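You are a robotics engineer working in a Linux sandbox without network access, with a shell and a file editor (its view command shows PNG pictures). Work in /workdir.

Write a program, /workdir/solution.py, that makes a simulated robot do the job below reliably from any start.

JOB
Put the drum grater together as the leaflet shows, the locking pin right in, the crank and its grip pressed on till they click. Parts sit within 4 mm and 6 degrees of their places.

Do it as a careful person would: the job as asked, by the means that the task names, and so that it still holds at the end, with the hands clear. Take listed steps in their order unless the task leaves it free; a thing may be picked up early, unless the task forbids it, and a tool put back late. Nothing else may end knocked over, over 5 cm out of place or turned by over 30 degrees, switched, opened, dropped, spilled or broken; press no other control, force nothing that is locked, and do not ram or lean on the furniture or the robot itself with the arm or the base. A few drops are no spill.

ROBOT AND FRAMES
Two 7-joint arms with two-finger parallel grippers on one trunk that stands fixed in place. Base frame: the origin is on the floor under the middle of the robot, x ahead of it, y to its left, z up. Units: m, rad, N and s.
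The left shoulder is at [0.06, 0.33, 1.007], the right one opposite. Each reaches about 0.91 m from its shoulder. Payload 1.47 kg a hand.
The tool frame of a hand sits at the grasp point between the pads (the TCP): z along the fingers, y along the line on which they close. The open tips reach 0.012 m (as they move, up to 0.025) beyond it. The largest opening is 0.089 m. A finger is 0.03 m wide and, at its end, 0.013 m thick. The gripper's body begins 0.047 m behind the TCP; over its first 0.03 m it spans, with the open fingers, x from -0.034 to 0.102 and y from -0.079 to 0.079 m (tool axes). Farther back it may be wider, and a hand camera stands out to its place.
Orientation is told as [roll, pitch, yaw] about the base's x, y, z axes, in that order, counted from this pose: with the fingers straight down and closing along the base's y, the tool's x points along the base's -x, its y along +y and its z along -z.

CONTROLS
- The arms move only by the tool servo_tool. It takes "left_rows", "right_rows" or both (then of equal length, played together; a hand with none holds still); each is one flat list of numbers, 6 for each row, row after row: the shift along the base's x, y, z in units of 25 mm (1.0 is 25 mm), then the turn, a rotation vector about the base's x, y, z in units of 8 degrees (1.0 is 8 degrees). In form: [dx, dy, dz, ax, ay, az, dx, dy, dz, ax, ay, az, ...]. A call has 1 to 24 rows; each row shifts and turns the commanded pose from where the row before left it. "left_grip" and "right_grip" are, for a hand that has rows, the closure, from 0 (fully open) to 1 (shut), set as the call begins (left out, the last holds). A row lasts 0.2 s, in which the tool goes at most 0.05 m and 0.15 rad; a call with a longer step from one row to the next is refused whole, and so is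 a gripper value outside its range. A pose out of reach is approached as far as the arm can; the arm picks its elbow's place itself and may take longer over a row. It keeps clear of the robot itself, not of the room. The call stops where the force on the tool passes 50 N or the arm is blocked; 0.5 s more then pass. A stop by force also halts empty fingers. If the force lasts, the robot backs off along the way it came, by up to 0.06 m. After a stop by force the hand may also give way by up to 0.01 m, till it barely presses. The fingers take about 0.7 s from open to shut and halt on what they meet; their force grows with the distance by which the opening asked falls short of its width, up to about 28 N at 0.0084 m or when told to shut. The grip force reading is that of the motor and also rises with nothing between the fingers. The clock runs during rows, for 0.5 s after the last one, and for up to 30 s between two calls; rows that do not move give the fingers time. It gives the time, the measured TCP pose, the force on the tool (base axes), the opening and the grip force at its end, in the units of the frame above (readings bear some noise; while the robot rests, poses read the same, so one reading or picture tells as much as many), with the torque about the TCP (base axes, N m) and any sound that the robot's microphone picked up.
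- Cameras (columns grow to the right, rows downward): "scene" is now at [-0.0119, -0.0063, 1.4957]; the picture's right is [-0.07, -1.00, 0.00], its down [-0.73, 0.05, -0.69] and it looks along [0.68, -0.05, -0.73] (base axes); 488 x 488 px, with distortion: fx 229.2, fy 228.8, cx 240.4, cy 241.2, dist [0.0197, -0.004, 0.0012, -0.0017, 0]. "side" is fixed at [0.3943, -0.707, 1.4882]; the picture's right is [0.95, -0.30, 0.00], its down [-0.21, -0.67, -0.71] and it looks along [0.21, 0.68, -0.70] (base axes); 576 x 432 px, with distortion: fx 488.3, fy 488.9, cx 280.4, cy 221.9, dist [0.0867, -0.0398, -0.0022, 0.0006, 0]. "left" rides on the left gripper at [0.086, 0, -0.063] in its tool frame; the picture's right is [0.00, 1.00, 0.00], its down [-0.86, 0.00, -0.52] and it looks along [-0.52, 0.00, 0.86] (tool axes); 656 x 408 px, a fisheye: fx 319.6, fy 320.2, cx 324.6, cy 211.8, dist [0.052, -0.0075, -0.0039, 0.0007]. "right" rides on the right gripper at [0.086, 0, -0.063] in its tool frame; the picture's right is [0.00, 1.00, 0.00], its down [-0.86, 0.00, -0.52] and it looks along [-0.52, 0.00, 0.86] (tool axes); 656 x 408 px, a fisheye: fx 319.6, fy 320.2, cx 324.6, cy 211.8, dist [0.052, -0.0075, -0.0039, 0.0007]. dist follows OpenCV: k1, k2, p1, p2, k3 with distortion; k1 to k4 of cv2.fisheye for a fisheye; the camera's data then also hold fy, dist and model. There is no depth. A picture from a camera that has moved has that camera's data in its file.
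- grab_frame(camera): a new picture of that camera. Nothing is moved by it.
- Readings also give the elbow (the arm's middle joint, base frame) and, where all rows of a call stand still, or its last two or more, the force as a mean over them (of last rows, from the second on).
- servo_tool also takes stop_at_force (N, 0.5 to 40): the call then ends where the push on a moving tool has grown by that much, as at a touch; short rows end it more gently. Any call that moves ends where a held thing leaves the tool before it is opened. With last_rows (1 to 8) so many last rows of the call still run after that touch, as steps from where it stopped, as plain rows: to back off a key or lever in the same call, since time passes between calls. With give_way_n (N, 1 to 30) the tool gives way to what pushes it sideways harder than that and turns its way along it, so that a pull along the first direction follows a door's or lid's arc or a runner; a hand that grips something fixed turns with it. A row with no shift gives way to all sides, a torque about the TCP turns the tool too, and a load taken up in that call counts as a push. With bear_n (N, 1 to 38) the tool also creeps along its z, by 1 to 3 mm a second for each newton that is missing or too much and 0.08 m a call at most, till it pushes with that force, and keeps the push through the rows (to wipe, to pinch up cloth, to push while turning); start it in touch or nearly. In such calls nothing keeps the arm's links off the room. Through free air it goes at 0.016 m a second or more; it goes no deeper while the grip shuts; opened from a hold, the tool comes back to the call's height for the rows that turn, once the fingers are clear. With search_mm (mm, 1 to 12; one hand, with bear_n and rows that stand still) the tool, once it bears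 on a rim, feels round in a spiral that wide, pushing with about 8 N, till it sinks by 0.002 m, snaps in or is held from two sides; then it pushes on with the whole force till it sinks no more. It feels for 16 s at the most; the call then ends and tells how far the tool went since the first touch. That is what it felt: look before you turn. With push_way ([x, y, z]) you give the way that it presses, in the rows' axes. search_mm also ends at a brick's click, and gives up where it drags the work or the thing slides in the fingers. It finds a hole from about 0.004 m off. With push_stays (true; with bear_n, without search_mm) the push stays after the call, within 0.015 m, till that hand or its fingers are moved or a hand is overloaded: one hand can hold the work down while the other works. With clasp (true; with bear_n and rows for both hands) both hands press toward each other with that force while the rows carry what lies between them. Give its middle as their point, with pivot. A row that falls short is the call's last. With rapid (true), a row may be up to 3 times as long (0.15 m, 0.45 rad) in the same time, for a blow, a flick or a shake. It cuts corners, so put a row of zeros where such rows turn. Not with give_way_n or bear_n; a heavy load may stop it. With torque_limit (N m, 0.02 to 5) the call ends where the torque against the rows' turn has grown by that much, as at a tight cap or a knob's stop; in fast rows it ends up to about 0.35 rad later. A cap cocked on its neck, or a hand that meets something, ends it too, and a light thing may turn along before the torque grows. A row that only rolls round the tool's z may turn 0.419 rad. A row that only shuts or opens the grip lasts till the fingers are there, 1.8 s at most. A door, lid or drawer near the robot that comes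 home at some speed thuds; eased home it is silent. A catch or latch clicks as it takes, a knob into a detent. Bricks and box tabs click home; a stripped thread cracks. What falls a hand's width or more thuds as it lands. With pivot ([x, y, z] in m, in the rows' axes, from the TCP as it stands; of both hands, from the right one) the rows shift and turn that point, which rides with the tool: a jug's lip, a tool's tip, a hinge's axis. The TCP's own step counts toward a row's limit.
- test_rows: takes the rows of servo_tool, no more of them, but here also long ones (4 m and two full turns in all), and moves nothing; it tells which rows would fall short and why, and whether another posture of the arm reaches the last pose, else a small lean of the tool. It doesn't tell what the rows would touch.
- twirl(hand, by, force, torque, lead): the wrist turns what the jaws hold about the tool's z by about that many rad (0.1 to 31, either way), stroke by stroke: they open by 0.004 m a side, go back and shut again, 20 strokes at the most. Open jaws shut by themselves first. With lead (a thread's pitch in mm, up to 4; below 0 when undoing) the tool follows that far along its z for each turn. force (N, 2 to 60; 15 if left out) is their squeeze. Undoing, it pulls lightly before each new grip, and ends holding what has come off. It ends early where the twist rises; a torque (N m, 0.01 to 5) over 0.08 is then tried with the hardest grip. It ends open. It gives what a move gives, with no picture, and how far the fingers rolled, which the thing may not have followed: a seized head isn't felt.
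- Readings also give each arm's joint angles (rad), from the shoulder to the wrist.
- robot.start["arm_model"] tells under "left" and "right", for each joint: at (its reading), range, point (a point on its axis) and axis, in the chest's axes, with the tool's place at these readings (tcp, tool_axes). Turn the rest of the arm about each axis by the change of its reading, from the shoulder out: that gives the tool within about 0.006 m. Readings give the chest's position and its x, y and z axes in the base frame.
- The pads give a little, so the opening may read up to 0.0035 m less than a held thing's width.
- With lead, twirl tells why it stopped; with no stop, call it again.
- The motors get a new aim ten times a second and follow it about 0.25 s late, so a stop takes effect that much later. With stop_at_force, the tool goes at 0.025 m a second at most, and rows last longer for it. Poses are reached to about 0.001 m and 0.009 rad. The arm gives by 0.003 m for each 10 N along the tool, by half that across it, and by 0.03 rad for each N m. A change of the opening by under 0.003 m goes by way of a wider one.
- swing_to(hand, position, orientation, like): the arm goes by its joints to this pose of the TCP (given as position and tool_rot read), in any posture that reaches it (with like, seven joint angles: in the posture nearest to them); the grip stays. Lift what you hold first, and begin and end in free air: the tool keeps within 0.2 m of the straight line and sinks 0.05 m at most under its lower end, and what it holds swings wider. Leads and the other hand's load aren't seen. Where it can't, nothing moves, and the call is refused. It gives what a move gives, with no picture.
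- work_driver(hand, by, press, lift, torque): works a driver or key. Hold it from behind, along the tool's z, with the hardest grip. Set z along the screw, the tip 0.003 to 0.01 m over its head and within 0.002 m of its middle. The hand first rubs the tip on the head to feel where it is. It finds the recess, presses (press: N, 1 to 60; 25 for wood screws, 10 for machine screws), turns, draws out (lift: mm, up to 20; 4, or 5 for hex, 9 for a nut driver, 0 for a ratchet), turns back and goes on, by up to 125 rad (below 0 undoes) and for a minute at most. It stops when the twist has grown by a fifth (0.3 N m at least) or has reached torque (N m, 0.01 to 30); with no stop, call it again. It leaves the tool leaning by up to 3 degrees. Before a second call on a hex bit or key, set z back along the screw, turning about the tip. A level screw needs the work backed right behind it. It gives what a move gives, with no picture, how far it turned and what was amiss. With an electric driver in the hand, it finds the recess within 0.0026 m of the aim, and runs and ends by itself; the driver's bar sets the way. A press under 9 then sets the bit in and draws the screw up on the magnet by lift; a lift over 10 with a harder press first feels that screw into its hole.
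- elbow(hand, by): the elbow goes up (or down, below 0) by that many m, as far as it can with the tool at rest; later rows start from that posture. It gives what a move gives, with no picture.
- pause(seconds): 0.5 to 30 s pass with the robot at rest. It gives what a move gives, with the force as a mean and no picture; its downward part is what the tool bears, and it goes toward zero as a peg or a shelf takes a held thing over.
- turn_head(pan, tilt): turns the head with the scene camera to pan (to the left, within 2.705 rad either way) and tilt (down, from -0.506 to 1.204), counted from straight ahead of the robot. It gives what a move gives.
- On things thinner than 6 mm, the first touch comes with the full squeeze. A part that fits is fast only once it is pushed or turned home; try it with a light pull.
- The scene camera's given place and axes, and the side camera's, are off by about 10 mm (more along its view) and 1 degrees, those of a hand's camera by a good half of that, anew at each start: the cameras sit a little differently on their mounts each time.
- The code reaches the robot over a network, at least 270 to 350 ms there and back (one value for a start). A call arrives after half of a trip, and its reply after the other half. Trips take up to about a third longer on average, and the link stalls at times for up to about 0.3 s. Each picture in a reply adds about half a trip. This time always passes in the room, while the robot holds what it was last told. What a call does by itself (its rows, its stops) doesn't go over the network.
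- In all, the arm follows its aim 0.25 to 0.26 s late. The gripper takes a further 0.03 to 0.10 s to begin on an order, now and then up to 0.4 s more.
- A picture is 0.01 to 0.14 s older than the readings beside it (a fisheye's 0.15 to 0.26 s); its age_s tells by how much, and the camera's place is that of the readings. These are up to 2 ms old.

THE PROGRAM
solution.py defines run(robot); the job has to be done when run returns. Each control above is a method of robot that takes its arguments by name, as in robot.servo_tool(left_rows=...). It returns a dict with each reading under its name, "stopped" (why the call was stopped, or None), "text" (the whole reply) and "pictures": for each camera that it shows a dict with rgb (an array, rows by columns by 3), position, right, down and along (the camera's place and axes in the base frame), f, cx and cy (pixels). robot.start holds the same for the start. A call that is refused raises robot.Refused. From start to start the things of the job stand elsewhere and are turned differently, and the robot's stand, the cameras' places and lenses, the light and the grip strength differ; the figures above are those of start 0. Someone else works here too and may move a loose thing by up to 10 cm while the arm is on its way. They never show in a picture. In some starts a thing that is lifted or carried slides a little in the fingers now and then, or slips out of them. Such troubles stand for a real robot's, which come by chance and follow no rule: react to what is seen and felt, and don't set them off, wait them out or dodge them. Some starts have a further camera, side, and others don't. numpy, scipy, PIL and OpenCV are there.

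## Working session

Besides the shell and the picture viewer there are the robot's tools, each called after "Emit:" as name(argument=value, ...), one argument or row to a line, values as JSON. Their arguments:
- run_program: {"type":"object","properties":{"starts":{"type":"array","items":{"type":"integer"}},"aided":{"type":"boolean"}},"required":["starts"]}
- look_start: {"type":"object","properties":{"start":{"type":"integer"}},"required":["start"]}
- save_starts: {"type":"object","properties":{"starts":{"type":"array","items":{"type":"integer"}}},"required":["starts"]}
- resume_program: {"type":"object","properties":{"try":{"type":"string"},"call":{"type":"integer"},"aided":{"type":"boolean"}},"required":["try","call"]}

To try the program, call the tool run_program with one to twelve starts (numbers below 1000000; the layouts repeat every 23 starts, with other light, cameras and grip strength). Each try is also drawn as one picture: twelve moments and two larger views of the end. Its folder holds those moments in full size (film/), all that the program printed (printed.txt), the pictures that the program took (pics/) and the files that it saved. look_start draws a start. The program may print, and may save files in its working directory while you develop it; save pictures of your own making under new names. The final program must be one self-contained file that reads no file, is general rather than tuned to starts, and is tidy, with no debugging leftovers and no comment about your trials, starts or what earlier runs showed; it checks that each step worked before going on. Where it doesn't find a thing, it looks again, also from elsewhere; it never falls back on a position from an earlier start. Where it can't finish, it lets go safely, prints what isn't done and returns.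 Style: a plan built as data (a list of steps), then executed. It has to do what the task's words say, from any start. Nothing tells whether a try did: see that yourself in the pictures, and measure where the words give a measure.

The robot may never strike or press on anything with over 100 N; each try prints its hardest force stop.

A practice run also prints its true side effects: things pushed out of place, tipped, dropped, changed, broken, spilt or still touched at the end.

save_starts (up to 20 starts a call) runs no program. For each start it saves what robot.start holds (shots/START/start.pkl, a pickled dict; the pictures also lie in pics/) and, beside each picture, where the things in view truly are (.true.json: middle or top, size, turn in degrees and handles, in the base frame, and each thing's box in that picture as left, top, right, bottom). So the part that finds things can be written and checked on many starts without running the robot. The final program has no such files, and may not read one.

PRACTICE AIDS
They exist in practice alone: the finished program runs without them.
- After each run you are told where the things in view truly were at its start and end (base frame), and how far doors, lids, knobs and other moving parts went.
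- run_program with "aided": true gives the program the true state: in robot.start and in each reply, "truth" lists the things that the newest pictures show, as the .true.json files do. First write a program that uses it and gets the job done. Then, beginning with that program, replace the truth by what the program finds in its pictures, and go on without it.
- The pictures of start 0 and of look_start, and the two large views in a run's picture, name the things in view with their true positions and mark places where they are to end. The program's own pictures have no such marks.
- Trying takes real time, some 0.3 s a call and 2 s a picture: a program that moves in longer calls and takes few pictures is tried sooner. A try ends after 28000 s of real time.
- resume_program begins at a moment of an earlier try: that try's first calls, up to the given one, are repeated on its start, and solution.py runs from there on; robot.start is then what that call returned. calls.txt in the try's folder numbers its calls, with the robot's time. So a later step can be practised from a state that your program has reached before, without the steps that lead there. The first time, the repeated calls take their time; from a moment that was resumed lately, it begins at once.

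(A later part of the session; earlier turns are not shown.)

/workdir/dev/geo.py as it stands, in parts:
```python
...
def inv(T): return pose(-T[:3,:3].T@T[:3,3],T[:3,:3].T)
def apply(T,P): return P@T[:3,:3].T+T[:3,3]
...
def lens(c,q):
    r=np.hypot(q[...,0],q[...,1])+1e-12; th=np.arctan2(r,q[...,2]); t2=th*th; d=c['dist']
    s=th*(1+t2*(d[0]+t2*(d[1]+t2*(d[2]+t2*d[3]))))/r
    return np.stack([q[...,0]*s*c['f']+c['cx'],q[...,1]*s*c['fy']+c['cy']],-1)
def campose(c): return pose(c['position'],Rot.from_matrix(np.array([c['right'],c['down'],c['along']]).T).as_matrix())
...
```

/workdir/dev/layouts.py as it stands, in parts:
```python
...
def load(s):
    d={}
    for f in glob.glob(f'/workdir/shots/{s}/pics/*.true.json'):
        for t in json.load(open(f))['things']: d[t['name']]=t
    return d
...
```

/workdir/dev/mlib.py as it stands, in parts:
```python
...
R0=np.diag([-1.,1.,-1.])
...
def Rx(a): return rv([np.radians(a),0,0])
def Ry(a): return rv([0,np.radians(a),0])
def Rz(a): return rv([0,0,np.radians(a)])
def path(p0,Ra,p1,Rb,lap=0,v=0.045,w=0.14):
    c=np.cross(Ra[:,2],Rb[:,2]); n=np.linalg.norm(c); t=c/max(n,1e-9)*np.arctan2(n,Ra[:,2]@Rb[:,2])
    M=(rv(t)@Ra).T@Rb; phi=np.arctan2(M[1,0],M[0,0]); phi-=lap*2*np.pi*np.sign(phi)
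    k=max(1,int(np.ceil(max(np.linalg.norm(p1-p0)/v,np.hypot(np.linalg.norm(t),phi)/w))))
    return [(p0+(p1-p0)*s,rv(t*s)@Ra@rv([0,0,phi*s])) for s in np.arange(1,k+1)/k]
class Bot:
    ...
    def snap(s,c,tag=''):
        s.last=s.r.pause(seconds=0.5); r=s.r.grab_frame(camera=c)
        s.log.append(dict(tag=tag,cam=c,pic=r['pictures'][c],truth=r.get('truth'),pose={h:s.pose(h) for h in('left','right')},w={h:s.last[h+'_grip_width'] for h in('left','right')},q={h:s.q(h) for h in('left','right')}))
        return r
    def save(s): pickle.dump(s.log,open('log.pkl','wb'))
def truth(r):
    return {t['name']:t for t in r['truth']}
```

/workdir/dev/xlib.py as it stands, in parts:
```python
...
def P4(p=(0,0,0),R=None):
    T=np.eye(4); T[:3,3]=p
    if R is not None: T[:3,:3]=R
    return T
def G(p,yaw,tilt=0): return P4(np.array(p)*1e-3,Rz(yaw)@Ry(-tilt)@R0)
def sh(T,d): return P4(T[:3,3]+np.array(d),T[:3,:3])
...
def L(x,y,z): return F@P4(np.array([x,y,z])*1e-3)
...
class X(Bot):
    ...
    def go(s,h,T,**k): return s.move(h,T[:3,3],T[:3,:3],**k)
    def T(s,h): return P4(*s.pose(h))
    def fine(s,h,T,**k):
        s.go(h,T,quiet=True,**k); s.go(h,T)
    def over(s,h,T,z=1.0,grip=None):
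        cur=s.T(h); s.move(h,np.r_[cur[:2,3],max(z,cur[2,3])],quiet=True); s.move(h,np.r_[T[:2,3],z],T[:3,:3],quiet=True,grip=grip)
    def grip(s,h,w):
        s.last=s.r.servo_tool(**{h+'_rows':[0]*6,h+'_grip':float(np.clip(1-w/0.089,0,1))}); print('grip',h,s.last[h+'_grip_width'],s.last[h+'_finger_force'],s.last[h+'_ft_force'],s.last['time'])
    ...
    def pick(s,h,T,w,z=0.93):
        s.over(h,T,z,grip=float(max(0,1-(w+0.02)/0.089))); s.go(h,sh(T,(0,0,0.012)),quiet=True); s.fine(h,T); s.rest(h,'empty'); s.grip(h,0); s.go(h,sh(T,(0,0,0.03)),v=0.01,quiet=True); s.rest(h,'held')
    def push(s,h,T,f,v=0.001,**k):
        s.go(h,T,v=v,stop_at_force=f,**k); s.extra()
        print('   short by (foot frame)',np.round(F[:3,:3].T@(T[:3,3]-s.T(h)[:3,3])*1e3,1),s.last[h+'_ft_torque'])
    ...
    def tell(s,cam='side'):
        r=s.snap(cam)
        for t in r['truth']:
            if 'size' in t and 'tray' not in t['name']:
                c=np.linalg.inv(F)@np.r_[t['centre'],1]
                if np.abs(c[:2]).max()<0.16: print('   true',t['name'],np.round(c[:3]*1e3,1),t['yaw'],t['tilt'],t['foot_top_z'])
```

Emit:
resume_program(
  try="009_start11",
  call=175,
  aided=true,
)

```text
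start 11: the program ran to its end; ended at 302 s after 16 calls; force stops 0; side effects: none; picture: runs/010_start11/film.png
truly, at the start (base frame, m): grater foot middle [0.5, -0.023, 0.762], turned -81.0 degrees; catch tub middle [0.677, 0.314, 0.769], turned -35.0 degrees; grater column middle [0.463, 0.363, 0.792], turned 161.0 degrees; grater housing middle [0.628, -0.358, 0.804], turned -145.0 degrees; locking pin middle [0.486, 0.187, 0.752], turned -97.0 degrees; grater drum middle [0.572, 0.258, 0.767], turned 3.0 degrees; feed hopper middle [0.703, -0.018, 0.757], turned -150.0 degrees; food pusher middle [0.667, -0.178, 0.781], turned 128.0 degrees; grater crank middle [0.5, -0.368, 0.756], turned -1.0 degrees; crank grip middle [0.477, -0.465, 0.756], turned 89.0 degrees; drum tray middle [0.587, 0.251, 0.746], turned -97.0 degrees; crank tray middle [0.593, -0.407, 0.746], turned -91.0 degrees
truly, at the end (base frame, m): grater foot middle [0.498, -0.022, 0.762], turned -81.0 degrees; catch tub middle [0.488, 0.035, 0.781], turned -82.0 degrees; grater column middle [0.502, -0.047, 0.804], turned 99.0 degrees; grater housing middle [0.501, -0.046, 0.88], turned -81.0 degrees; locking pin middle [0.189, -0.113, 0.054], turned 127.0 degrees; grater drum middle [0.5, -0.042, 0.885], turned -171.0 degrees; feed hopper middle [0.703, -0.018, 0.757], turned -150.0 degrees; food pusher middle [0.667, -0.178, 0.781], turned 128.0 degrees; grater crank middle [0.504, -0.113, 0.855], turned -170.0 degrees; crank grip middle [0.477, -0.465, 0.756], turned 88.0 degrees; drum tray middle [0.587, 0.251, 0.746], turned -97.0 degrees; crank tray middle [0.593, -0.407, 0.746], turned -91.0 degrees; grater leaflet middle [0.925, -0.063, 0.873],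 turned -84.0 degrees
rest  [3.8, -10.4, -2.3] [-0.2, -0.06, 0.12] 0.0118
grip left 0.0662 0.1 [0.4, 0.8, -0.6] 281.6
rest  [0.3, -0.6, -1.7] [-0.12, -0.08, 0.0] 0.0118
grip right 0.0163 0.1 [0.8, -1.0, 1.6] 289.5
   true grater foot [ 0.2  0.9 22. ] -81.0 0 [0.74, 0.784]
   true catch tub [-57.6  -0.2  41. ] -82.0 0 [0.756, 0.806]
   true grater column [25.6  1.  64. ] 99.0 0 [0.756, 0.852]
   true grater housing [2.44e+01 1.00e-01 1.40e+02] -81.0 0 [0.82, 0.94]
   true grater drum [ 20.3  -0.2 145. ] -171.0 90 [0.857, 0.913]
   true grater crank [ 91.1  -7.3 115. ] -170.0 90 [0.811, 0.899]
   true grater foot [ 0.2  0.9 22. ] -81.0 0 [0.74, 0.784]
   true catch tub [-57.6  -0.2  41. ] -82.0 0 [0.756, 0.806]
   true grater column [25.6  1.  64. ] 99.0 0 [0.756, 0.852]
   true grater housing [2.44e+01 1.00e-01 1.40e+02] -81.0 0 [0.82, 0.94]
   true grater drum [ 20.3  -0.2 145. ] -171.0 90 [0.857, 0.913]
   true grater crank [ 91.1  -7.3 115. ] -170.0 90 [0.811, 0.899]
```

Emit:
resume_program(
  try="007_start11",
  call=89,
  aided=true,
)

```text
start 11: the program ran to its end; ended at 187 s after 31 calls; force stops 0; side effects: none; picture: runs/011_start11/film.png
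truly, at the start (base frame, m): grater foot middle [0.5, -0.023, 0.762], turned -81.0 degrees; catch tub middle [0.677, 0.314, 0.769], turned -35.0 degrees; grater column middle [0.463, 0.363, 0.792], turned 161.0 degrees; grater housing middle [0.628, -0.358, 0.804], turned -145.0 degrees; locking pin middle [0.486, 0.187, 0.752], turned -97.0 degrees; grater drum middle [0.572, 0.258, 0.767], turned 3.0 degrees; feed hopper middle [0.703, -0.018, 0.757], turned -150.0 degrees; food pusher middle [0.667, -0.178, 0.781], turned 128.0 degrees; grater crank middle [0.5, -0.368, 0.756], turned -1.0 degrees; crank grip middle [0.477, -0.465, 0.756], turned 89.0 degrees; drum tray middle [0.587, 0.251, 0.746], turned -97.0 degrees; crank tray middle [0.593, -0.407, 0.746], turned -91.0 degrees
truly, at the end (base frame, m): grater foot middle [0.498, -0.022, 0.762], turned -81.0 degrees; catch tub middle [0.488, 0.035, 0.781], turned -82.0 degrees; grater column middle [0.502, -0.047, 0.804], turned 99.0 degrees; grater housing middle [0.502, -0.045, 0.88], turned -81.0 degrees; locking pin middle [0.486, -0.048, 0.835], turned -81.0 degrees; grater drum middle [0.572, 0.258, 0.768], turned 15.0 degrees; feed hopper middle [0.703, -0.018, 0.757], turned -150.0 degrees; food pusher middle [0.667, -0.178, 0.781], turned 128.0 degrees; grater crank middle [0.5, -0.368, 0.756], turned -1.0 degrees; crank grip middle [0.477, -0.465, 0.756], turned 87.0 degrees; crank tray middle [0.593, -0.407, 0.746], turned -91.0 degrees; drum tray middle [0.587, 0.251, 0.746], turned -97.0 degrees
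left at [0.4535 0.1918 0.7729] err [-0.2  0.3  0.4] 0.3 q [ 0.84  0.16 -0.48  2.69 -0.07  0.   -2.82] F [-0.8, 0.4, 0.2] w 0.0351 t 149.1
rest empty [-0.6, 0.6, -1.0] [-0.01, 0.02, 0.0] 0.0351
grip left 0.0157 27.4 [-0.5, 0.2, -0.7] 152.0
rest held [0.5, 0.4, 0.0] [0.0, -0.01, 0.01] 0.0157
left at [ 0.4021 -0.0599  0.857 ] err [0.1 1.2 0.5] 0.16 q [ 1.22  0.23 -0.3   2.16 -0.36  0.64 -1.78] F [0.8, -0.3, 0.0] w 0.0157 t 160.4
left at [ 0.4152 -0.0599  0.8562] err [ 1.3 -0.7 -0.3] 0.25 q [ 1.19  0.26 -0.29  2.13 -0.35  0.64 -1.81] F [-0.5, -0.1, -0.2] w 0.0157 t 164.3
   short by (foot frame) [-0.9 -1.2  0.3] [0.0, 0.02, -0.04]
rest  [0.3, 0.4, -0.6] [0.0, 0.02, 0.02] 0.0157
left at [ 0.424  -0.057   0.8575] err [0.2 0.7 1. ] 0.48 q [ 1.18  0.26 -0.3   2.11 -0.34  0.65 -1.83] F [-0.2, -0.4, -0.5] w 0.0157 t 167.7
   short by (foot frame) [ 0.6 -0.3 -1. ] [0.0, 0.0, -0.08]
rest  [0.3, -0.2, 0.8] [-0.01, 0.0, 0.0] 0.0157
left at [ 0.4447 -0.0542  0.8565] err [1.2 0.4 0. ] 0.46 q [ 1.13  0.3  -0.29  2.07 -0.3   0.64 -1.89] F [-0.1, -0.4, -0.9] w 0.0157 t 172.0
   short by (foot frame) [ 0.2 -1.2  0. ] [-0.03, 0.03, -0.02]
rest  [1.1, -0.9, 0.1] [-0.03, 0.0, -0.04] 0.0157
left at [ 0.453  -0.0534  0.8562] err [-0.4 -0.4 -0.3] 0.3 q [ 1.12  0.31 -0.29  2.06 -0.3   0.63 -1.9 ] F [-0.7, 0.0, -0.5] w 0.0157 t 175.4
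   short by (foot frame) [-0.3  0.4  0.3] [0.01, -0.01, -0.01]
rest  [0.6, -0.3, -0.3] [0.02, -0.01, 0.0] 0.0157
left at [ 0.4559 -0.0531  0.8575] err [-1.4 -0.7  1. ] 0.34 q [ 1.11  0.32 -0.28  2.05 -0.29  0.65 -1.92] F [-3.8, 0.6, 2.6] w 0.0157 t 178.3
   short by (foot frame) [-0.5  1.5 -1. ] [0.02, 0.02, 0.03]
rest  [-3.3, -0.5, 2.6] [0.02, 0.03, 0.0] 0.0157
grip left 0.0343 0.1 [-0.9, -0.3, -1.2] 181.4
left at [ 0.4052 -0.0594  0.8564] err [ 1.2  1.4 -0.1] 0.33 q [ 1.19  0.24 -0.27  2.15 -0.37  0.64 -1.77] F [0.0, -0.5, 0.3] w 0.0343 t 182.8
   true grater foot [ 0.2  0.9 22. ] -81.0 0 [0.74, 0.784]
   true catch tub [-57.6  -0.2  41. ] -82.0 0 [0.756, 0.806]
   true grater column [25.6  1.  64. ] 99.0 0 [0.756, 0.852]
   true grater housing [ 23.6   1.3 140. ] -81.0 0 [0.82, 0.94]
   true locking pin [ 24.1 -15.   95. ] -81.0 92 [0.826, 0.845]
```

```bash
cd /workdir && tail -2 runs/010_start11/calls.txt && cat > dev/e7.py <<'E'
def rest(robot):
    b=X(robot); h='right'
    gr=P4((0.4768,-0.465,0.7557),Rz(-91.5)); g=G((6,0,14),180,0)@P4(R=Ry(0))
    g=P4((0.003,0,-0.0075),Ry(25)@Rz(180)@R0)@P4((0,0,-0.0215))
    print(g)
    b.pick(h,gr@g,0.023,0.92); t=L(112,-14.6,84.5)@g
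    b.over(h,sh(t,0.05*ex),0.9); b.fine(h,sh(t,0.03*ex)); b.snap(h,'grip')
    for d in(0.018,0.010,0.005,0.002,0,-0.002,-0.004,-0.007):
        b.push(h,sh(t,d*ex),20,v=0.001); b.rest(h)
    b.tell()
    t=L(112,0,84)@P4(R=Rx(13.6))@g
    b.go(h,t,v=0.003); b.rest(h)
    for d in(0.003,0.005,0.007):
        b.push(h,sh(t,d*ex),5,v=0.001); b.rest(h)
    b.tell(); b.grip(h,0.04); b.go(h,sh(b.T(h),0.05*ex)); b.snap(h,'grip'); b.tell()
    hp=P4((0.703,-0.018,0.74),Rz(-150)); g=G((0,0,38),180)
    b.pick(h,hp@g,0.058,0.98); t=L(24,0,186)@g
    b.over(h,t,1.04); b.fine(h,sh(t,(0,0,0.025))); b.snap(h,'hopper'); b.push(h,sh(t,(0,0,-0.01)),5,v=0.002); b.grip(h,0.075); b.tell()
    b.go(h,sh(t,(0,0,0.05)))
    pu=P4((0.667,-0.178,0.74),Rz(128))
    for yaw in(0,60,120):
        b.over(h,P4((0.667,-0.178,0.89),Rz(yaw+30)@Ry(-15)@R0),0.92); b.go(h,P4((0.647,-0.178,0.87),Rz(yaw+30)@Ry(-15)@R0)); b.snap(h,'pusher')
    g=G((0,0,84),0)
    b.pick(h,pu@g,0.02,0.95); t=L(24,0,170)@P4(R=Rz(180))@g
    b.over(h,t,1.08); b.fine(h,sh(t,(0,0,0.05))); b.snap(h,'pusher'); b.push(h,sh(t,(0,0,-0.02)),5,v=0.002); b.grip(h,0.05); b.tell()
    b.go(h,sh(t,(0,0,0.06))); b.snap(h,'pusher')
    b.save()
def slide(robot):
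    b=X(robot); T=truth(robot.start); f=T['grater foot']; c=np.array(f['centre']); h='left' if c[1]>0 else 'right'
    Fo=P4((c[0],c[1],0.74),Rz(f['yaw'])); d=(-90-f['yaw']+180)%360-180
    yaw=min((0,90,180,270),key=lambda a:abs((f['yaw']+a+d/2)%360-(150 if h=='left' else 210)))
    g=G((24,0,42),yaw); print(f,d,yaw,h)
    b.over(h,Fo@g,0.92,grip=0.15); b.fine(h,Fo@g); b.rest(h); b.grip(h,0)
    goal=np.array([0.55,c[1],0.74]); n=6
    for i in range(1,n+1):
        t=P4(Fo[:3,3]+(goal-Fo[:3,3])*i/n,Rz(f['yaw']+d*i/n))@g
        b.go(h,t,v=0.008,w=0.07); print('    ',b.last[h+'_ft_torque'])
    b.rest(h); b.grip(h,0.07); b.go(h,sh(b.T(h),(0,0,0.1))); print(truth(b.snap(h))['grater foot'])
def run(robot):
    if robot.start['time']>250: rest(robot)
    else: slide(robot)
E
cat dev/kin.py dev/mlib.py dev/armblob.py dev/xlib.py dev/e7.py > solution.py
python3 - <<'E'
import sys; src=open('/workdir/solution.py').read(); exec(src)
np.set_printoptions(precision=3,suppress=True)
print(P4((0.003,0,-0.0075),Ry(25)@Rz(180)@R0)@P4((0,0,-0.0215)))
E
```

```text
190 301.2 s pause
191 301.6 s grab_frame
[[ 0.906 -0.    -0.423  0.012]
 [-0.    -1.     0.     0.   ]
 [-0.423  0.    -0.906  0.012]
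 [ 0.     0.     0.     1.   ]]
```

```bash
cd /workdir && sed -i 's/g=P4((0.003,0,-0.0075),Ry(25)@Rz(180)@R0)@P4((0,0,-0.0215))/g=P4((0.0,0,-0.004),Ry(25)@Rz(180)@R0)@P4((0,0,-0.0235))/; /^    print(g)/d' dev/e7.py && cat dev/kin.py dev/mlib.py dev/armblob.py dev/xlib.py dev/e7.py > solution.py
```

```text
(no output)
```

Emit:
resume_program(
  try="010_start11",
  call=191,
  aided=true,
)

```text
start 11: the program ran to its end; ended at 480 s after 108 calls; force stops 0; side effects: none; picture: runs/012_start11/film.png
truly, at the start (base frame, m): grater foot middle [0.5, -0.023, 0.762], turned -81.0 degrees; catch tub middle [0.677, 0.314, 0.769], turned -35.0 degrees; grater column middle [0.463, 0.363, 0.792], turned 161.0 degrees; grater housing middle [0.628, -0.358, 0.804], turned -145.0 degrees; locking pin middle [0.486, 0.187, 0.752], turned -97.0 degrees; grater drum middle [0.572, 0.258, 0.767], turned 3.0 degrees; feed hopper middle [0.703, -0.018, 0.757], turned -150.0 degrees; food pusher middle [0.667, -0.178, 0.781], turned 128.0 degrees; grater crank middle [0.5, -0.368, 0.756], turned -1.0 degrees; crank grip middle [0.477, -0.465, 0.756], turned 89.0 degrees; drum tray middle [0.587, 0.251, 0.746], turned -97.0 degrees; crank tray middle [0.593, -0.407, 0.746], turned -91.0 degrees
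truly, at the end (base frame, m): grater foot middle [0.498, -0.022, 0.762], turned -81.0 degrees; catch tub middle [0.489, 0.036, 0.781], turned -82.0 degrees; grater column middle [0.502, -0.046, 0.804], turned 99.0 degrees; grater housing middle [0.502, -0.045, 0.88], turned -81.0 degrees; grater drum middle [0.502, -0.042, 0.885], turned -171.0 degrees; feed hopper middle [0.631, -0.271, 0.764], turned -5.0 degrees; food pusher middle [0.501, -0.046, 0.949], turned 99.0 degrees; grater crank middle [0.516, -0.112, 0.854], turned 8.0 degrees; crank grip middle [0.451, -0.326, 0.756], turned -103.0 degrees; drum tray middle [0.587, 0.251, 0.746], turned -97.0 degrees
[24.6  1.1 64. ] 99.0 0 [0.756, 0.852]
   true grater housing [2.44e+01 1.00e-01 1.40e+02] -81.0 0 [0.82, 0.94]
   true grater drum [ 20.5   0.7 145. ] -171.0 90 [0.855, 0.915]
   true feed hopper [2.44e+01 1.00e-01 2.04e+02] -81.0 0 [0.927, 0.961]
   true grater crank [ 91.9  10.8 116. ] 8.0 90 [0.812, 0.9]
right at [ 0.4986 -0.0461  1.0142] err [-2.2 -0.5  0.2] 0.5 q [ 1.46  0.26 -1.    1.72  0.23  1.29  1.83] F [0.2, 0.7, 0.5] w 0.0751 t 421.7
right at [ 0.646  -0.1782  0.8693] err [-1.  -0.2 -0.7] 0.34 q [ 1.06  0.63 -0.96  1.84  0.83  0.81  2.33] F [0.8, 1.0, -0.4] w 0.0751 t 428.4
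right at [ 0.6473 -0.1782  0.87  ] err [ 0.3 -0.2  0. ] 0.25 q [ 0.73  0.65 -0.73  1.61  0.77  1.12  1.31] F [-0.4, 0.3, 0.8] w 0.0751 t 435.3
right at [ 0.6458 -0.1784  0.8712] err [-1.2 -0.4  1.2] 0.29 q [ 0.54  0.8  -0.56  1.23  0.54  1.46  0.47] F [1.2, 0.8, -0.5] w 0.0751 t 442.6
right at [ 0.667  -0.1781  0.8239] err [ 0.  -0.1 -0.1] 0.21 q [ 0.72  0.79 -0.65  1.48  0.52  1.05  0.86] F [0.3, 0.3, -0.3] w 0.0405 t 451.3
rest empty [-0.3, -0.1, -0.3] [0.05, 0.0, -0.04] 0.0405
grip right 0.0233 28.1 [0.0, 0.2, 1.8] 454.1
rest held [0.1, 0.2, -0.9] [-0.02, 0.01, 0.03] 0.0233
right at [ 0.501  -0.0455  1.044 ] err [0.2 0.1 0. ] 0.11 q [ 1.3   0.22 -0.82  1.63  0.16  1.37  1.87] F [-0.5, 1.1, -0.5] w 0.0233 t 463.5
stopped stopped in row 6 (right hand): the force on the tool changed by as much as was asked; the commanded pose now lies on the row's line, as far along as the tool got
right at [ 0.5015 -0.0461  0.9929] err [ 0.7 -0.5 18.9] 0.11 q [ 1.29  0.23 -0.8   1.76  0.18  1.23  1.86] F [-1.1, 0.2, 1.1] w 0.0233 t 473.1
   > stopped in row 6 (right hand): the force on the tool changed by as much as was asked; the commanded pose now lies on the row's line, as far along as the tool got
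   short by (foot frame) [ -0.6  -0.6 -18.9] [-0.01, 0.09, -0.01]
grip right 0.0496 0.1 [-1.0, -1.2, -0.4] 474.7
   true grater foot [ 0.2  0.9 22. ] -81.0 0 [0.74, 0.784]
   true catch tub [-58.5   1.   41. ] -82.0 0 [0.756, 0.806]
   true grater column [24.6  1.1 64. ] 99.0 0 [0.756, 0.852]
   true grater housing [ 23.6   1.3 140. ] -81.0 0 [0.82, 0.94]
   true grater drum [ 20.6   1.7 145. ] -171.0 90 [0.859, 0.911]
   true food pusher [2.44e+01 1.00e-01 2.09e+02] 99.0 2 [0.908, 0.991]
   true grater crank [ 91.9   4.7 114. ] 8.0 90 [0.811, 0.898]
right at [ 0.4984 -0.0468  1.0541] err [-2.4 -1.2  0.1] 0.28 q [ 1.28  0.2  -0.79  1.61  0.15  1.4   1.88] F [-0.4, 0.1, -0.3] w 0.0496 t 477.9
```

Emit:
run_program(
  starts=[10,13],
  aided=true,
)

```text
start 10: the program ran to its end; ended at 31 s after 17 calls; force stops 0; side effects: none; picture: runs/013_start10/film.png
truly, at the start (base frame, m): grater foot middle [0.608, -0.128, 0.762], turned 178.0 degrees; catch tub middle [0.779, 0.046, 0.765], turned 152.0 degrees; grater column middle [0.722, 0.177, 0.792], turned 97.0 degrees; grater housing middle [0.724, -0.423, 0.804], turned -32.0 degrees; locking pin middle [0.522, 0.127, 0.752], turned -83.0 degrees; grater drum middle [0.589, 0.216, 0.767], turned 113.0 degrees; feed hopper middle [0.569, -0.433, 0.761], turned -179.0 degrees; food pusher middle [0.585, -0.533, 0.781], turned -33.0 degrees; grater crank middle [0.511, -0.32, 0.756], turned 2.0 degrees; crank grip middle [0.495, -0.418, 0.756], turned 96.0 degrees; drum tray middle [0.605, 0.213, 0.746], turned -83.0 degrees; crank tray middle [0.607, -0.353, 0.746], turned -88.0 degrees
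truly, at the end (base frame, m): grater foot middle [0.592, -0.095, 0.762], turned -156.0 degrees; catch tub middle [0.779, 0.046, 0.765], turned 152.0 degrees; grater column middle [0.722, 0.177, 0.792], turned 97.0 degrees; grater housing middle [0.724, -0.423, 0.804], turned -32.0 degrees; locking pin middle [0.522, 0.127, 0.752], turned -83.0 degrees; grater drum middle [0.589, 0.216, 0.767], turned 113.0 degrees; feed hopper middle [0.569, -0.433, 0.761], turned -179.0 degrees; food pusher middle [0.585, -0.533, 0.781], turned -33.0 degrees; grater crank middle [0.511, -0.32, 0.756], turned 2.0 degrees; crank grip middle [0.495, -0.418, 0.756], turned 96.0 degrees; crank tray middle [0.607, -0.353, 0.746], turned -88.0 degrees; drum tray middle [0.605, 0.213, 0.746], turned -83.0 degrees; grater leaflet middle [0.95, -0.063, 0.873], turned -89.0 degrees
{'name': 'grater foot', 'centre': [0.608, -0.128, 0.762], 'size': [0.2, 0.13, 0.044], 'yaw': 178.0, 'tilt': 0, 'foot_top_z': [0.74, 0.784]} 92.0 0 right
right at [ 0.5838 -0.1287  0.7805] err [-0.2 -1.5 -1.5] 0.19 q [ 0.96  0.68 -0.68  1.83  0.56  0.84  0.04] F [0.0, -0.2, 0.1] w 0.0759 t 10.6
rest  [-0.2, 0.1, -0.1] [-0.03, 0.0, -0.02] 0.0759
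grip right 0.0514 23.3 [0.1, 2.8, 0.6] 13.9
right at [ 0.5777 -0.1347  0.782 ] err [ 2.7 -1.2  0. ] 2.39 q [ 0.93  0.63 -0.64  1.88  0.52  0.79 -0.17] F [4.9, 2.9, -0.5] w 0.0548 t 15.6
     [-0.02, -0.15, -1.17]
right at [ 0.5684 -0.1427  0.7822] err [ 0.8 -3.2  0.2] 0.56 q [ 0.92  0.59 -0.61  1.93  0.46  0.76 -0.44] F [6.1, -0.1, 1.3] w 0.059 t 17.6
     [0.29, 0.34, -1.14]
right at [ 0.5618 -0.1468  0.7825] err [ 0.1 -2.1  0.5] 0.52 q [ 0.86  0.55 -0.55  1.96  0.41  0.74 -0.7 ] F [6.0, -2.5, 1.0] w 0.0626 t 19.2
     [0.04, 0.01, -0.9]
right at [ 0.5576 -0.1544  0.7824] err [ 0.5 -5.8  0.4] 0.78 q [ 0.82  0.52 -0.5   1.99  0.35  0.72 -0.93] F [7.2, -8.7, -0.5] w 0.0658 t 20.9
     [-0.19, -0.3, -0.73]
stopped stopped in row 4 (right hand): the held thing left the tool; the commanded pose is now the measured one
right at [ 0.5506 -0.1625  0.7841] err [ -2.7 -11.4   2.1] 1.22 q [ 0.79  0.49 -0.48  2.02  0.31  0.72 -1.17] F [-10.3, -12.0, 7.4] w 0.0279 t 22.7
     [-0.37, 0.28, 0.16]
stopped stopped in row 4 (right hand): the held thing left the tool; the commanded pose is now the measured one
right at [ 0.555  -0.1537  0.7821] err [ 5.  -1.7  0.1] 0.67 q [ 0.72  0.48 -0.4   2.02  0.28  0.69 -1.41] F [0.6, -0.5, 0.0] w 0.0 t 24.9
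     [-0.02, -0.02, -0.02]
rest  [0.2, 0.0, 0.1] [-0.01, 0.01, 0.0] 0.0
grip right 0.0701 0.0 [0.6, 0.3, 0.7] 27.9
right at [ 0.5547 -0.1533  0.8813] err [-0.6  0.2 -1.2] 0.11 q [ 0.75  0.3  -0.44  1.96  0.15  0.91 -1.33] F [-0.4, -1.3, -1.0] w 0.0696 t 29.4
{'name': 'grater foot', 'centre': [0.592, -0.095, 0.762], 'size': [0.2, 0.13, 0.044], 'yaw': -156.0, 'tilt': 0, 'foot_top_z': [0.74, 0.784]}

start 13: the program ran to its end; ended at 36 s after 18 calls; force stops 0; side effects: none; picture: runs/013_start13/film.png
truly, at the start (base frame, m): grater foot middle [0.591, -0.107, 0.762], turned 150.0 degrees; catch tub middle [0.747, 0.265, 0.769], turned 163.0 degrees; grater column middle [0.639, 0.298, 0.792], turned -96.0 degrees; grater housing middle [0.77, -0.146, 0.8], turned 88.0 degrees; locking pin middle [0.555, 0.108, 0.752], turned -86.0 degrees; grater drum middle [0.626, 0.193, 0.767], turned 103.0 degrees; feed hopper middle [0.72, -0.377, 0.761], turned 174.0 degrees; food pusher middle [0.661, -0.484, 0.785], turned 115.0 degrees; grater crank middle [0.564, -0.446, 0.756], turned 13.0 degrees; crank grip middle [0.566, -0.545, 0.756], turned 102.0 degrees; crank tray middle [0.664, -0.46, 0.746], turned -77.0 degrees; processor work bowl middle [0.1, 0.61, 0.961], turned -90.0 degrees
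truly, at the end (base frame, m): grater foot middle [0.56, -0.108, 0.762], turned -111.0 degrees; catch tub middle [0.747, 0.265, 0.769], turned 163.0 degrees; grater column middle [0.639, 0.298, 0.792], turned -96.0 degrees; grater housing middle [0.77, -0.146, 0.8], turned 88.0 degrees; locking pin middle [0.555, 0.108, 0.752], turned -86.0 degrees; grater drum middle [0.626, 0.193, 0.767], turned 103.0 degrees; feed hopper middle [0.72, -0.377, 0.761], turned 174.0 degrees; food pusher middle [0.661, -0.484, 0.785], turned 115.0 degrees; grater crank middle [0.564, -0.446, 0.756], turned 13.0 degrees; crank grip middle [0.566, -0.545, 0.756], turned 102.0 degrees; processor work bowl middle [0.1, 0.61, 0.961], turned -90.0 degrees; drum tray middle [0.642, 0.189, 0.746], turned -86.0 degrees; crank tray middle [0.664, -0.46, 0.746], turned -77.0 degrees; grater leaflet middle [0.999, -0.101, 0.873], turned -92.0 degrees
{'name': 'grater foot', 'centre': [0.591, -0.107, 0.762], 'size': [0.2, 0.13, 0.044], 'yaw': 150.0, 'tilt': 0, 'foot_top_z': [0.74, 0.784]} 120.0 0 right
right at [ 0.5704 -0.0963  0.782 ] err [ 0.2 -1.3  0. ] 0.31 q [ 2.85 -0.76 -2.3   1.82 -0.72  0.89  1.41] F [0.4, -0.3, -0.2] w 0.076 t 11.4
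rest  [0.5, -0.4, 0.0] [-0.02, -0.03, -0.01] 0.076
grip right 0.0506 27.8 [-1.9, -2.2, 0.8] 14.9
right at [ 0.5637 -0.1024  0.7836] err [3.2 0.4 1.6] 2.83 q [ 2.78 -0.77 -2.23  1.85 -0.77  0.91  1.14] F [2.9, 1.0, 2.9] w 0.0554 t 17.3
     [-0.19, -0.12, -1.52]
right at [ 0.5533 -0.1104  0.7835] err [-0.4  0.8  1.5] 0.31 q [ 2.7  -0.79 -2.15  1.9  -0.84  0.93  0.79] F [2.8, 1.8, 6.1] w 0.0594 t 19.6
     [-0.13, -0.16, -1.56]
right at [ 0.5492 -0.1187  0.7831] err [-0.5  0.3  1.1] 0.51 q [ 2.64 -0.81 -2.1   1.92 -0.87  0.96  0.44] F [-0.2, 0.1, 11.9] w 0.0627 t 21.9
     [-0.06, -0.17, -1.66]
right at [ 0.5474 -0.1241  0.7832] err [-0.8  1.3  1.2] 0.85 q [ 2.58 -0.85 -2.05  1.94 -0.93  0.97  0.13] F [0.8, 2.9, 8.4] w 0.0632 t 23.9
     [-0.02, -0.08, -2.1]
right at [ 0.5487 -0.1284  0.7833] err [0.1 1.2 1.3] 0.51 q [ 2.55 -0.89 -2.    1.93 -0.99  1.02 -0.21] F [0.2, 1.3, 11.8] w 0.064 t 26.2
     [0.02, -0.26, -1.76]
right at [ 0.5505 -0.1308  0.7829] err [0.5 0.2 0.9] 1.03 q [ 2.53 -0.93 -1.97  1.92 -1.02  1.05 -0.56] F [0.3, 2.0, 15.0] w 0.0647 t 28.3
     [-0.14, 0.24, -1.29]
rest  [0.1, 1.1, 14.9] [-0.14, 0.31, -1.28] 0.0653
grip right 0.0703 0.1 [0.5, 0.5, -0.2] 31.9
right at [ 0.5481 -0.1353  0.8737] err [-3.  -5.5 -8.8] 0.08 q [ 2.42 -0.81 -1.79  1.9  -0.87  1.19 -0.62] F [0.1, -0.6, -1.0] w 0.0703 t 33.4
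{'name': 'grater foot', 'centre': [0.56, -0.108, 0.762], 'size': [0.2, 0.13, 0.044], 'yaw': -111.0, 'tilt': 0, 'foot_top_z': [0.74, 0.784]}
```

```bash
cd /workdir && grep -v "short by\|true grater foot\|true catch\|true grater col\|true grater hous" runs/012_start11/printed.txt | sed 's/q \[[^]]*\]//' | cut -c1-170 | head -75
```

```text
right at [ 0.4769 -0.4744  0.774 ] err [0.4 0.5 1. ] 0.21  F [-0.9, -0.2, 0.1] w 0.0425 t 317.4
rest empty [-0.5, -0.2, -0.2] [0.0, 0.0, -0.03] 0.0425
grip right 0.0269 28.1 [0.4, -1.3, 0.5] 320.5
rest held [0.3, 0.2, -2.9] [-0.04, 0.11, 0.03] 0.0264
stopped stopped in row 3 (right hand): the held thing left the tool; the commanded pose is now the measured one
right at [ 0.506  -0.1743  0.8417] err [-0.2 -0.  -0.1] 0.38  F [0.0, -0.4, -0.6] w 0.0001 t 330.3
right at [ 0.5061 -0.1622  0.8412] err [ 1.8  0.2 -0.6] 0.37  F [0.1, 0.1, -0.2] w 0.0001 t 335.6
rest  [0.3, 1.0, -0.1] [0.01, 0.04, -0.02] 0.0001
right at [ 0.5033 -0.1536  0.843 ] err [0.2 0.9 1.2] 0.29  F [1.0, -0.8, 0.5] w 0.0001 t 340.5
rest  [-0.2, -0.3, 1.0] [0.01, 0.0, 0.02] 0.0001
right at [ 0.5033 -0.1504  0.8413] err [ 1.  -0.8 -0.5] 0.38  F [0.3, -1.2, 0.9] w 0.0001 t 344.0
rest  [0.2, -1.4, 2.0] [-0.01, 0.0, -0.05] 0.0001
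right at [ 0.502  -0.1469  0.8428] err [ 0.2 -0.3  1. ] 0.33  F [1.0, -2.5, 2.6] w 0.0001 t 347.4
rest  [1.2, -3.2, 2.7] [-0.04, 0.0, -0.02] 0.0001
right at [ 0.5031 -0.146   0.8423] err [ 1.6 -1.4  0.5] 0.55  F [1.5, -6.1, 4.1] w 0.0001 t 350.3
rest  [0.8, -6.1, 4.5] [-0.04, -0.02, 0.0] 0.0001
right at [ 0.5024 -0.1446  0.8427] err [ 1.2 -2.   0.9] 0.36  F [1.1, -7.8, 6.0] w 0.0001 t 353.5
rest  [1.6, -7.6, 6.2] [-0.06, -0.07, -0.08] 0.0001
right at [ 0.502  -0.1432  0.8429] err [ 1.1 -2.5  1.1] 0.46  F [3.2, -10.9, 8.6] w 0.0001 t 356.9
rest  [2.9, -11.0, 8.0] [-0.15, -0.06, -0.03] 0.0001
right at [ 0.5026 -0.1401  0.8435] err [ 2.1 -2.4  1.7] 0.42  F [3.3, -16.1, 11.2] w 0.0001 t 360.4
rest  [3.5, -15.8, 11.4] [-0.28, -0.08, -0.06] 0.0001
   true grater drum [ 23.4   0.3 147. ] -171.0 95 [0.855, 0.919]
   true grater crank [ 90.4  -5.1 110. ] 153.0 95 [0.804, 0.896]
right at [ 0.5084 -0.1404  0.8398] err [-3.5  2.6 -1. ] 0.35  F [-0.5, -12.9, 10.2] w 0.0001 t 365.6
rest  [0.1, -11.0, 10.1] [-0.17, -0.11, -0.04] 0.0001
right at [ 0.5102 -0.1414  0.8388] err [-2.2  4.6 -2. ] 0.45  F [-0.4, -4.9, 7.4] w 0.0001 t 369.3
rest  [0.4, -4.8, 6.7] [-0.04, -0.04, -0.02] 0.0001
right at [ 0.51   -0.1459  0.8389] err [-2.7  2.  -1.9] 0.64  F [-0.2, -0.5, 2.4] w 0.0001 t 373.3
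rest  [0.4, 1.4, 1.7] [0.02, -0.01, 0.02] 0.0001
right at [ 0.5136 -0.1495  0.8406] err [ 0.6  0.4 -0.2] 0.38  F [-0.5, -1.2, 0.5] w 0.0001 t 376.9
rest  [0.1, -0.4, 0.2] [0.02, 0.0, 0.01] 0.0001
   true grater drum [ 23.4   0.3 146. ] -171.0 93 [0.857, 0.914]
   true grater crank [ 92.6   2.6 111. ] 43.0 93 [0.807, 0.896]
grip right 0.0401 0.1 [-0.5, 0.3, 0.2] 381.6
right at [ 0.5217 -0.1977  0.8404] err [ 0.6  1.1 -0.2] 0.0  F [-0.9, 1.2, -0.8] w 0.0401 t 382.9
   true grater drum [ 20.5   0.7 145. ] -170.0 90 [0.855, 0.915]
   true grater crank [ 92.2  12.8 116. ] 9.0 90 [0.812, 0.9]
right at [ 0.7037 -0.0174  0.7781] err [0.7 0.6 0.1] 0.4  F [1.0, -0.1, -0.6] w 0.078 t 397.8
rest empty [-0.4, 0.0, -0.8] [-0.03, 0.0, 0.0] 0.078
grip right 0.058 27.7 [0.0, -0.8, 0.2] 401.2
rest held [0.7, -0.1, -0.2] [0.01, -0.02, 0.0] 0.058
right at [ 0.5002 -0.046   0.9884] err [-0.6 -0.4 -0.6] 0.34  F [-0.8, 0.1, -0.3] w 0.058 t 411.3
stopped stopped in row 16 (right hand): the force on the tool changed by as much as was asked; the commanded pose now lies on the row's line, as far along as the tool got
right at [ 0.5003 -0.0455  0.9652] err [-0.5  0.1 11.2] 0.32  F [0.2, -0.5, 0.3] w 0.058 t 417.2
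   > stopped in row 16 (right hand): the force on the tool changed by as much as was asked; the commanded pose now lies on the row's line, as far along as the tool got
grip right 0.0751 0.0 [-0.1, -0.3, -0.3] 418.4
   true grater drum [ 20.5   0.7 145. ] -171.0 90 [0.855, 0.915]
   true feed hopper [2.44e+01 1.00e-01 2.04e+02] -81.0 0 [0.927, 0.961]
   true grater crank [ 91.9  10.8 116. ] 8.0 90 [0.812, 0.9]
right at [ 0.4986 -0.0461  1.0142] err [-2.2 -0.5  0.2] 0.5  F [0.2, 0.7, 0.5] w 0.0751 t 421.7
right at [ 0.646  -0.1782  0.8693] err [-1.  -0.2 -0.7] 0.34  F [0.8, 1.0, -0.4] w 0.0751 t 428.4
right at [ 0.6473 -0.1782  0.87  ] err [ 0.3 -0.2  0. ] 0.25  F [-0.4, 0.3, 0.8] w 0.0751 t 435.3
right at [ 0.6458 -0.1784  0.8712] err [-1.2 -0.4  1.2] 0.29  F [1.2, 0.8, -0.5] w 0.0751 t 442.6
right at [ 0.667  -0.1781  0.8239] err [ 0.  -0.1 -0.1] 0.21  F [0.3, 0.3, -0.3] w 0.0405 t 451.3
rest empty [-0.3, -0.1, -0.3] [0.05, 0.0, -0.04] 0.0405
grip right 0.0233 28.1 [0.0, 0.2, 1.8] 454.1
rest held [0.1, 0.2, -0.9] [-0.02, 0.01, 0.03] 0.0233
right at [ 0.501  -0.0455  1.044 ] err [0.2 0.1 0. ] 0.11  F [-0.5, 1.1, -0.5] w 0.0233 t 463.5
stopped stopped in row 6 (right hand): the force on the tool changed by as much as was asked; the commanded pose now lies on the row's line, as far along as the tool got
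right at [ 0.5015 -0.0461  0.9929] err [ 0.7 -0.5 18.9] 0.11  F [-1.1, 0.2, 1.1] w 0.0233 t 473.1
   > stopped in row 6 (right hand): the force on the tool changed by as much as was asked; the commanded pose now lies on the row's line, as far along as the tool got
grip right 0.0496 0.1 [-1.0, -1.2, -0.4] 474.7
   true grater drum [ 20.6   1.7 145. ] -171.0 90 [0.859, 0.911]
   true food pusher [2.44e+01 1.00e-01 2.09e+02] 99.0 2 [0.908, 0.991]
   true grater crank [ 91.9   4.7 114. ] 8.0 90 [0.811, 0.898]
right at [ 0.4984 -0.0468  1.0541] err [-2.4 -1.2  0.1] 0.28  F [-0.4, 0.1, -0.3] w 0.0496 t 477.9
```

View /workdir/runs/012_start11/film.png

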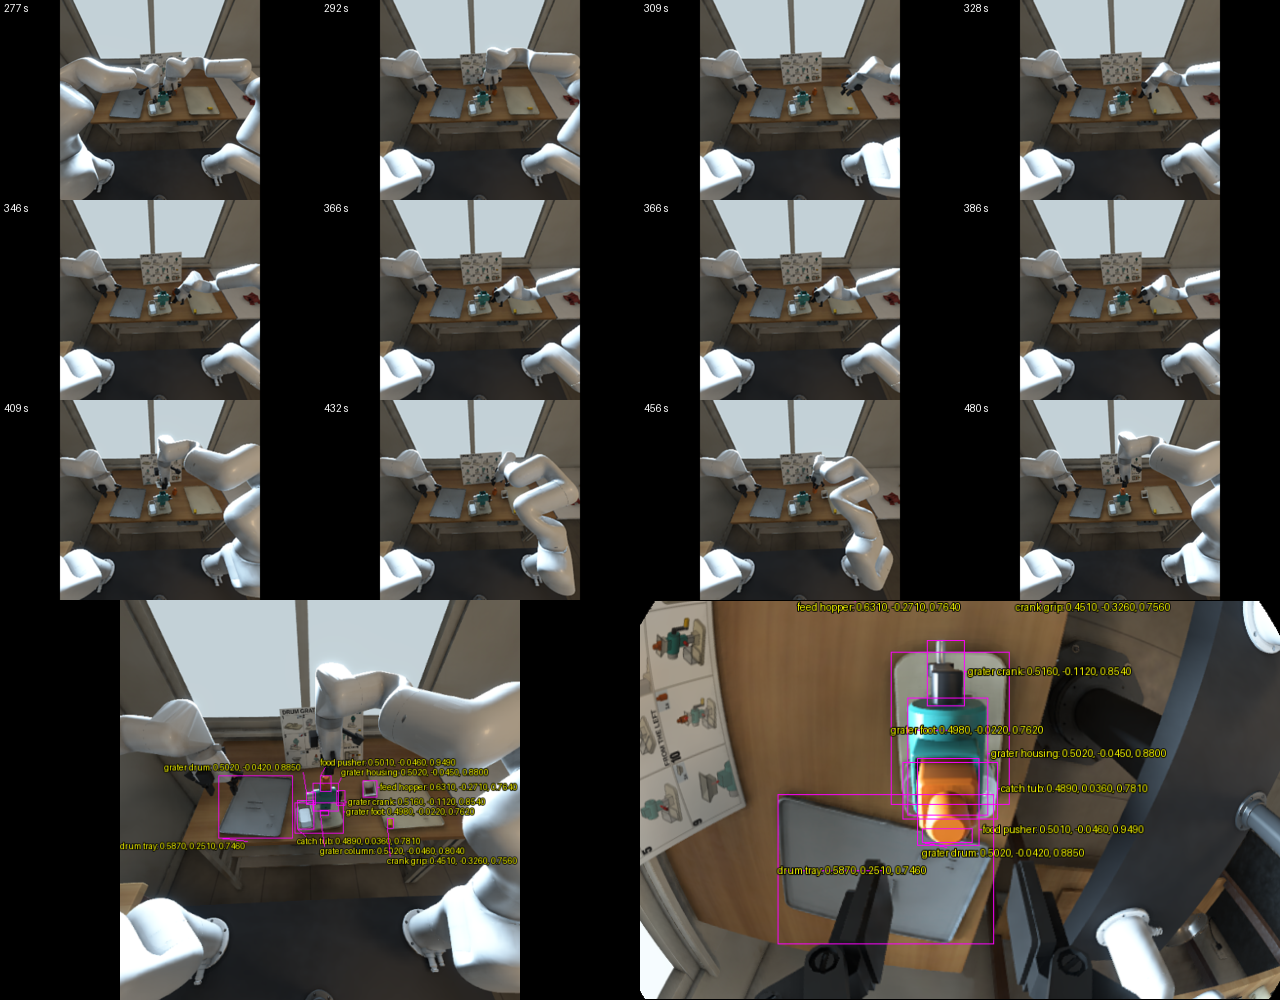

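```bash
cd /workdir && cat > dev/zoom.py <<'E'
import sys,pickle; sys.path.insert(0,'/workdir/dev')
from geo import *
def zoom(c,P,half=0.035,size=380):
    C=campose(c); q=apply(inv(C),np.array(P)); u=lens(c,q); Z=size/2/(half/np.linalg.norm(q)*c['f'])
    im=cv2.warpAffine(c['rgb'],np.c_[np.eye(2)*Z,size/2-u*Z],(size,size),flags=cv2.INTER_CUBIC)
    return (255*(im/255)**.7).astype(np.uint8)
if __name__=='__main__':
    L=pickle.load(open('runs/006_start11/log.pkl','rb')); T={t['name'].split()[-1]:t for l in L for t in l['truth']}
    rows=[]
    for n,h in(('grip',.035),('pin',.055),('crank',.06)):
        v=[l for l in L if l['tag'].split()[-1]==n]; print(n,len(v))
        rows.append(np.hstack([zoom(l['pic'],T[n]['centre'],h) for l in [v[i] for i in (0,len(v)//2,-2,-1)]]))
    L=pickle.load(open('runs/012_start11/log.pkl','rb')); v=[l for l in L if l['tag']=='pusher'][:3]
    rows.append(np.hstack([zoom(l['pic'],T['pusher']['centre'],.06) for l in v+v[:1]]))
    cv2.imwrite('pics/z.png',np.vstack(rows)[:,:,::-1])
E
python3 dev/zoom.py
```

```text
grip 7
pin 7
crank 7
```

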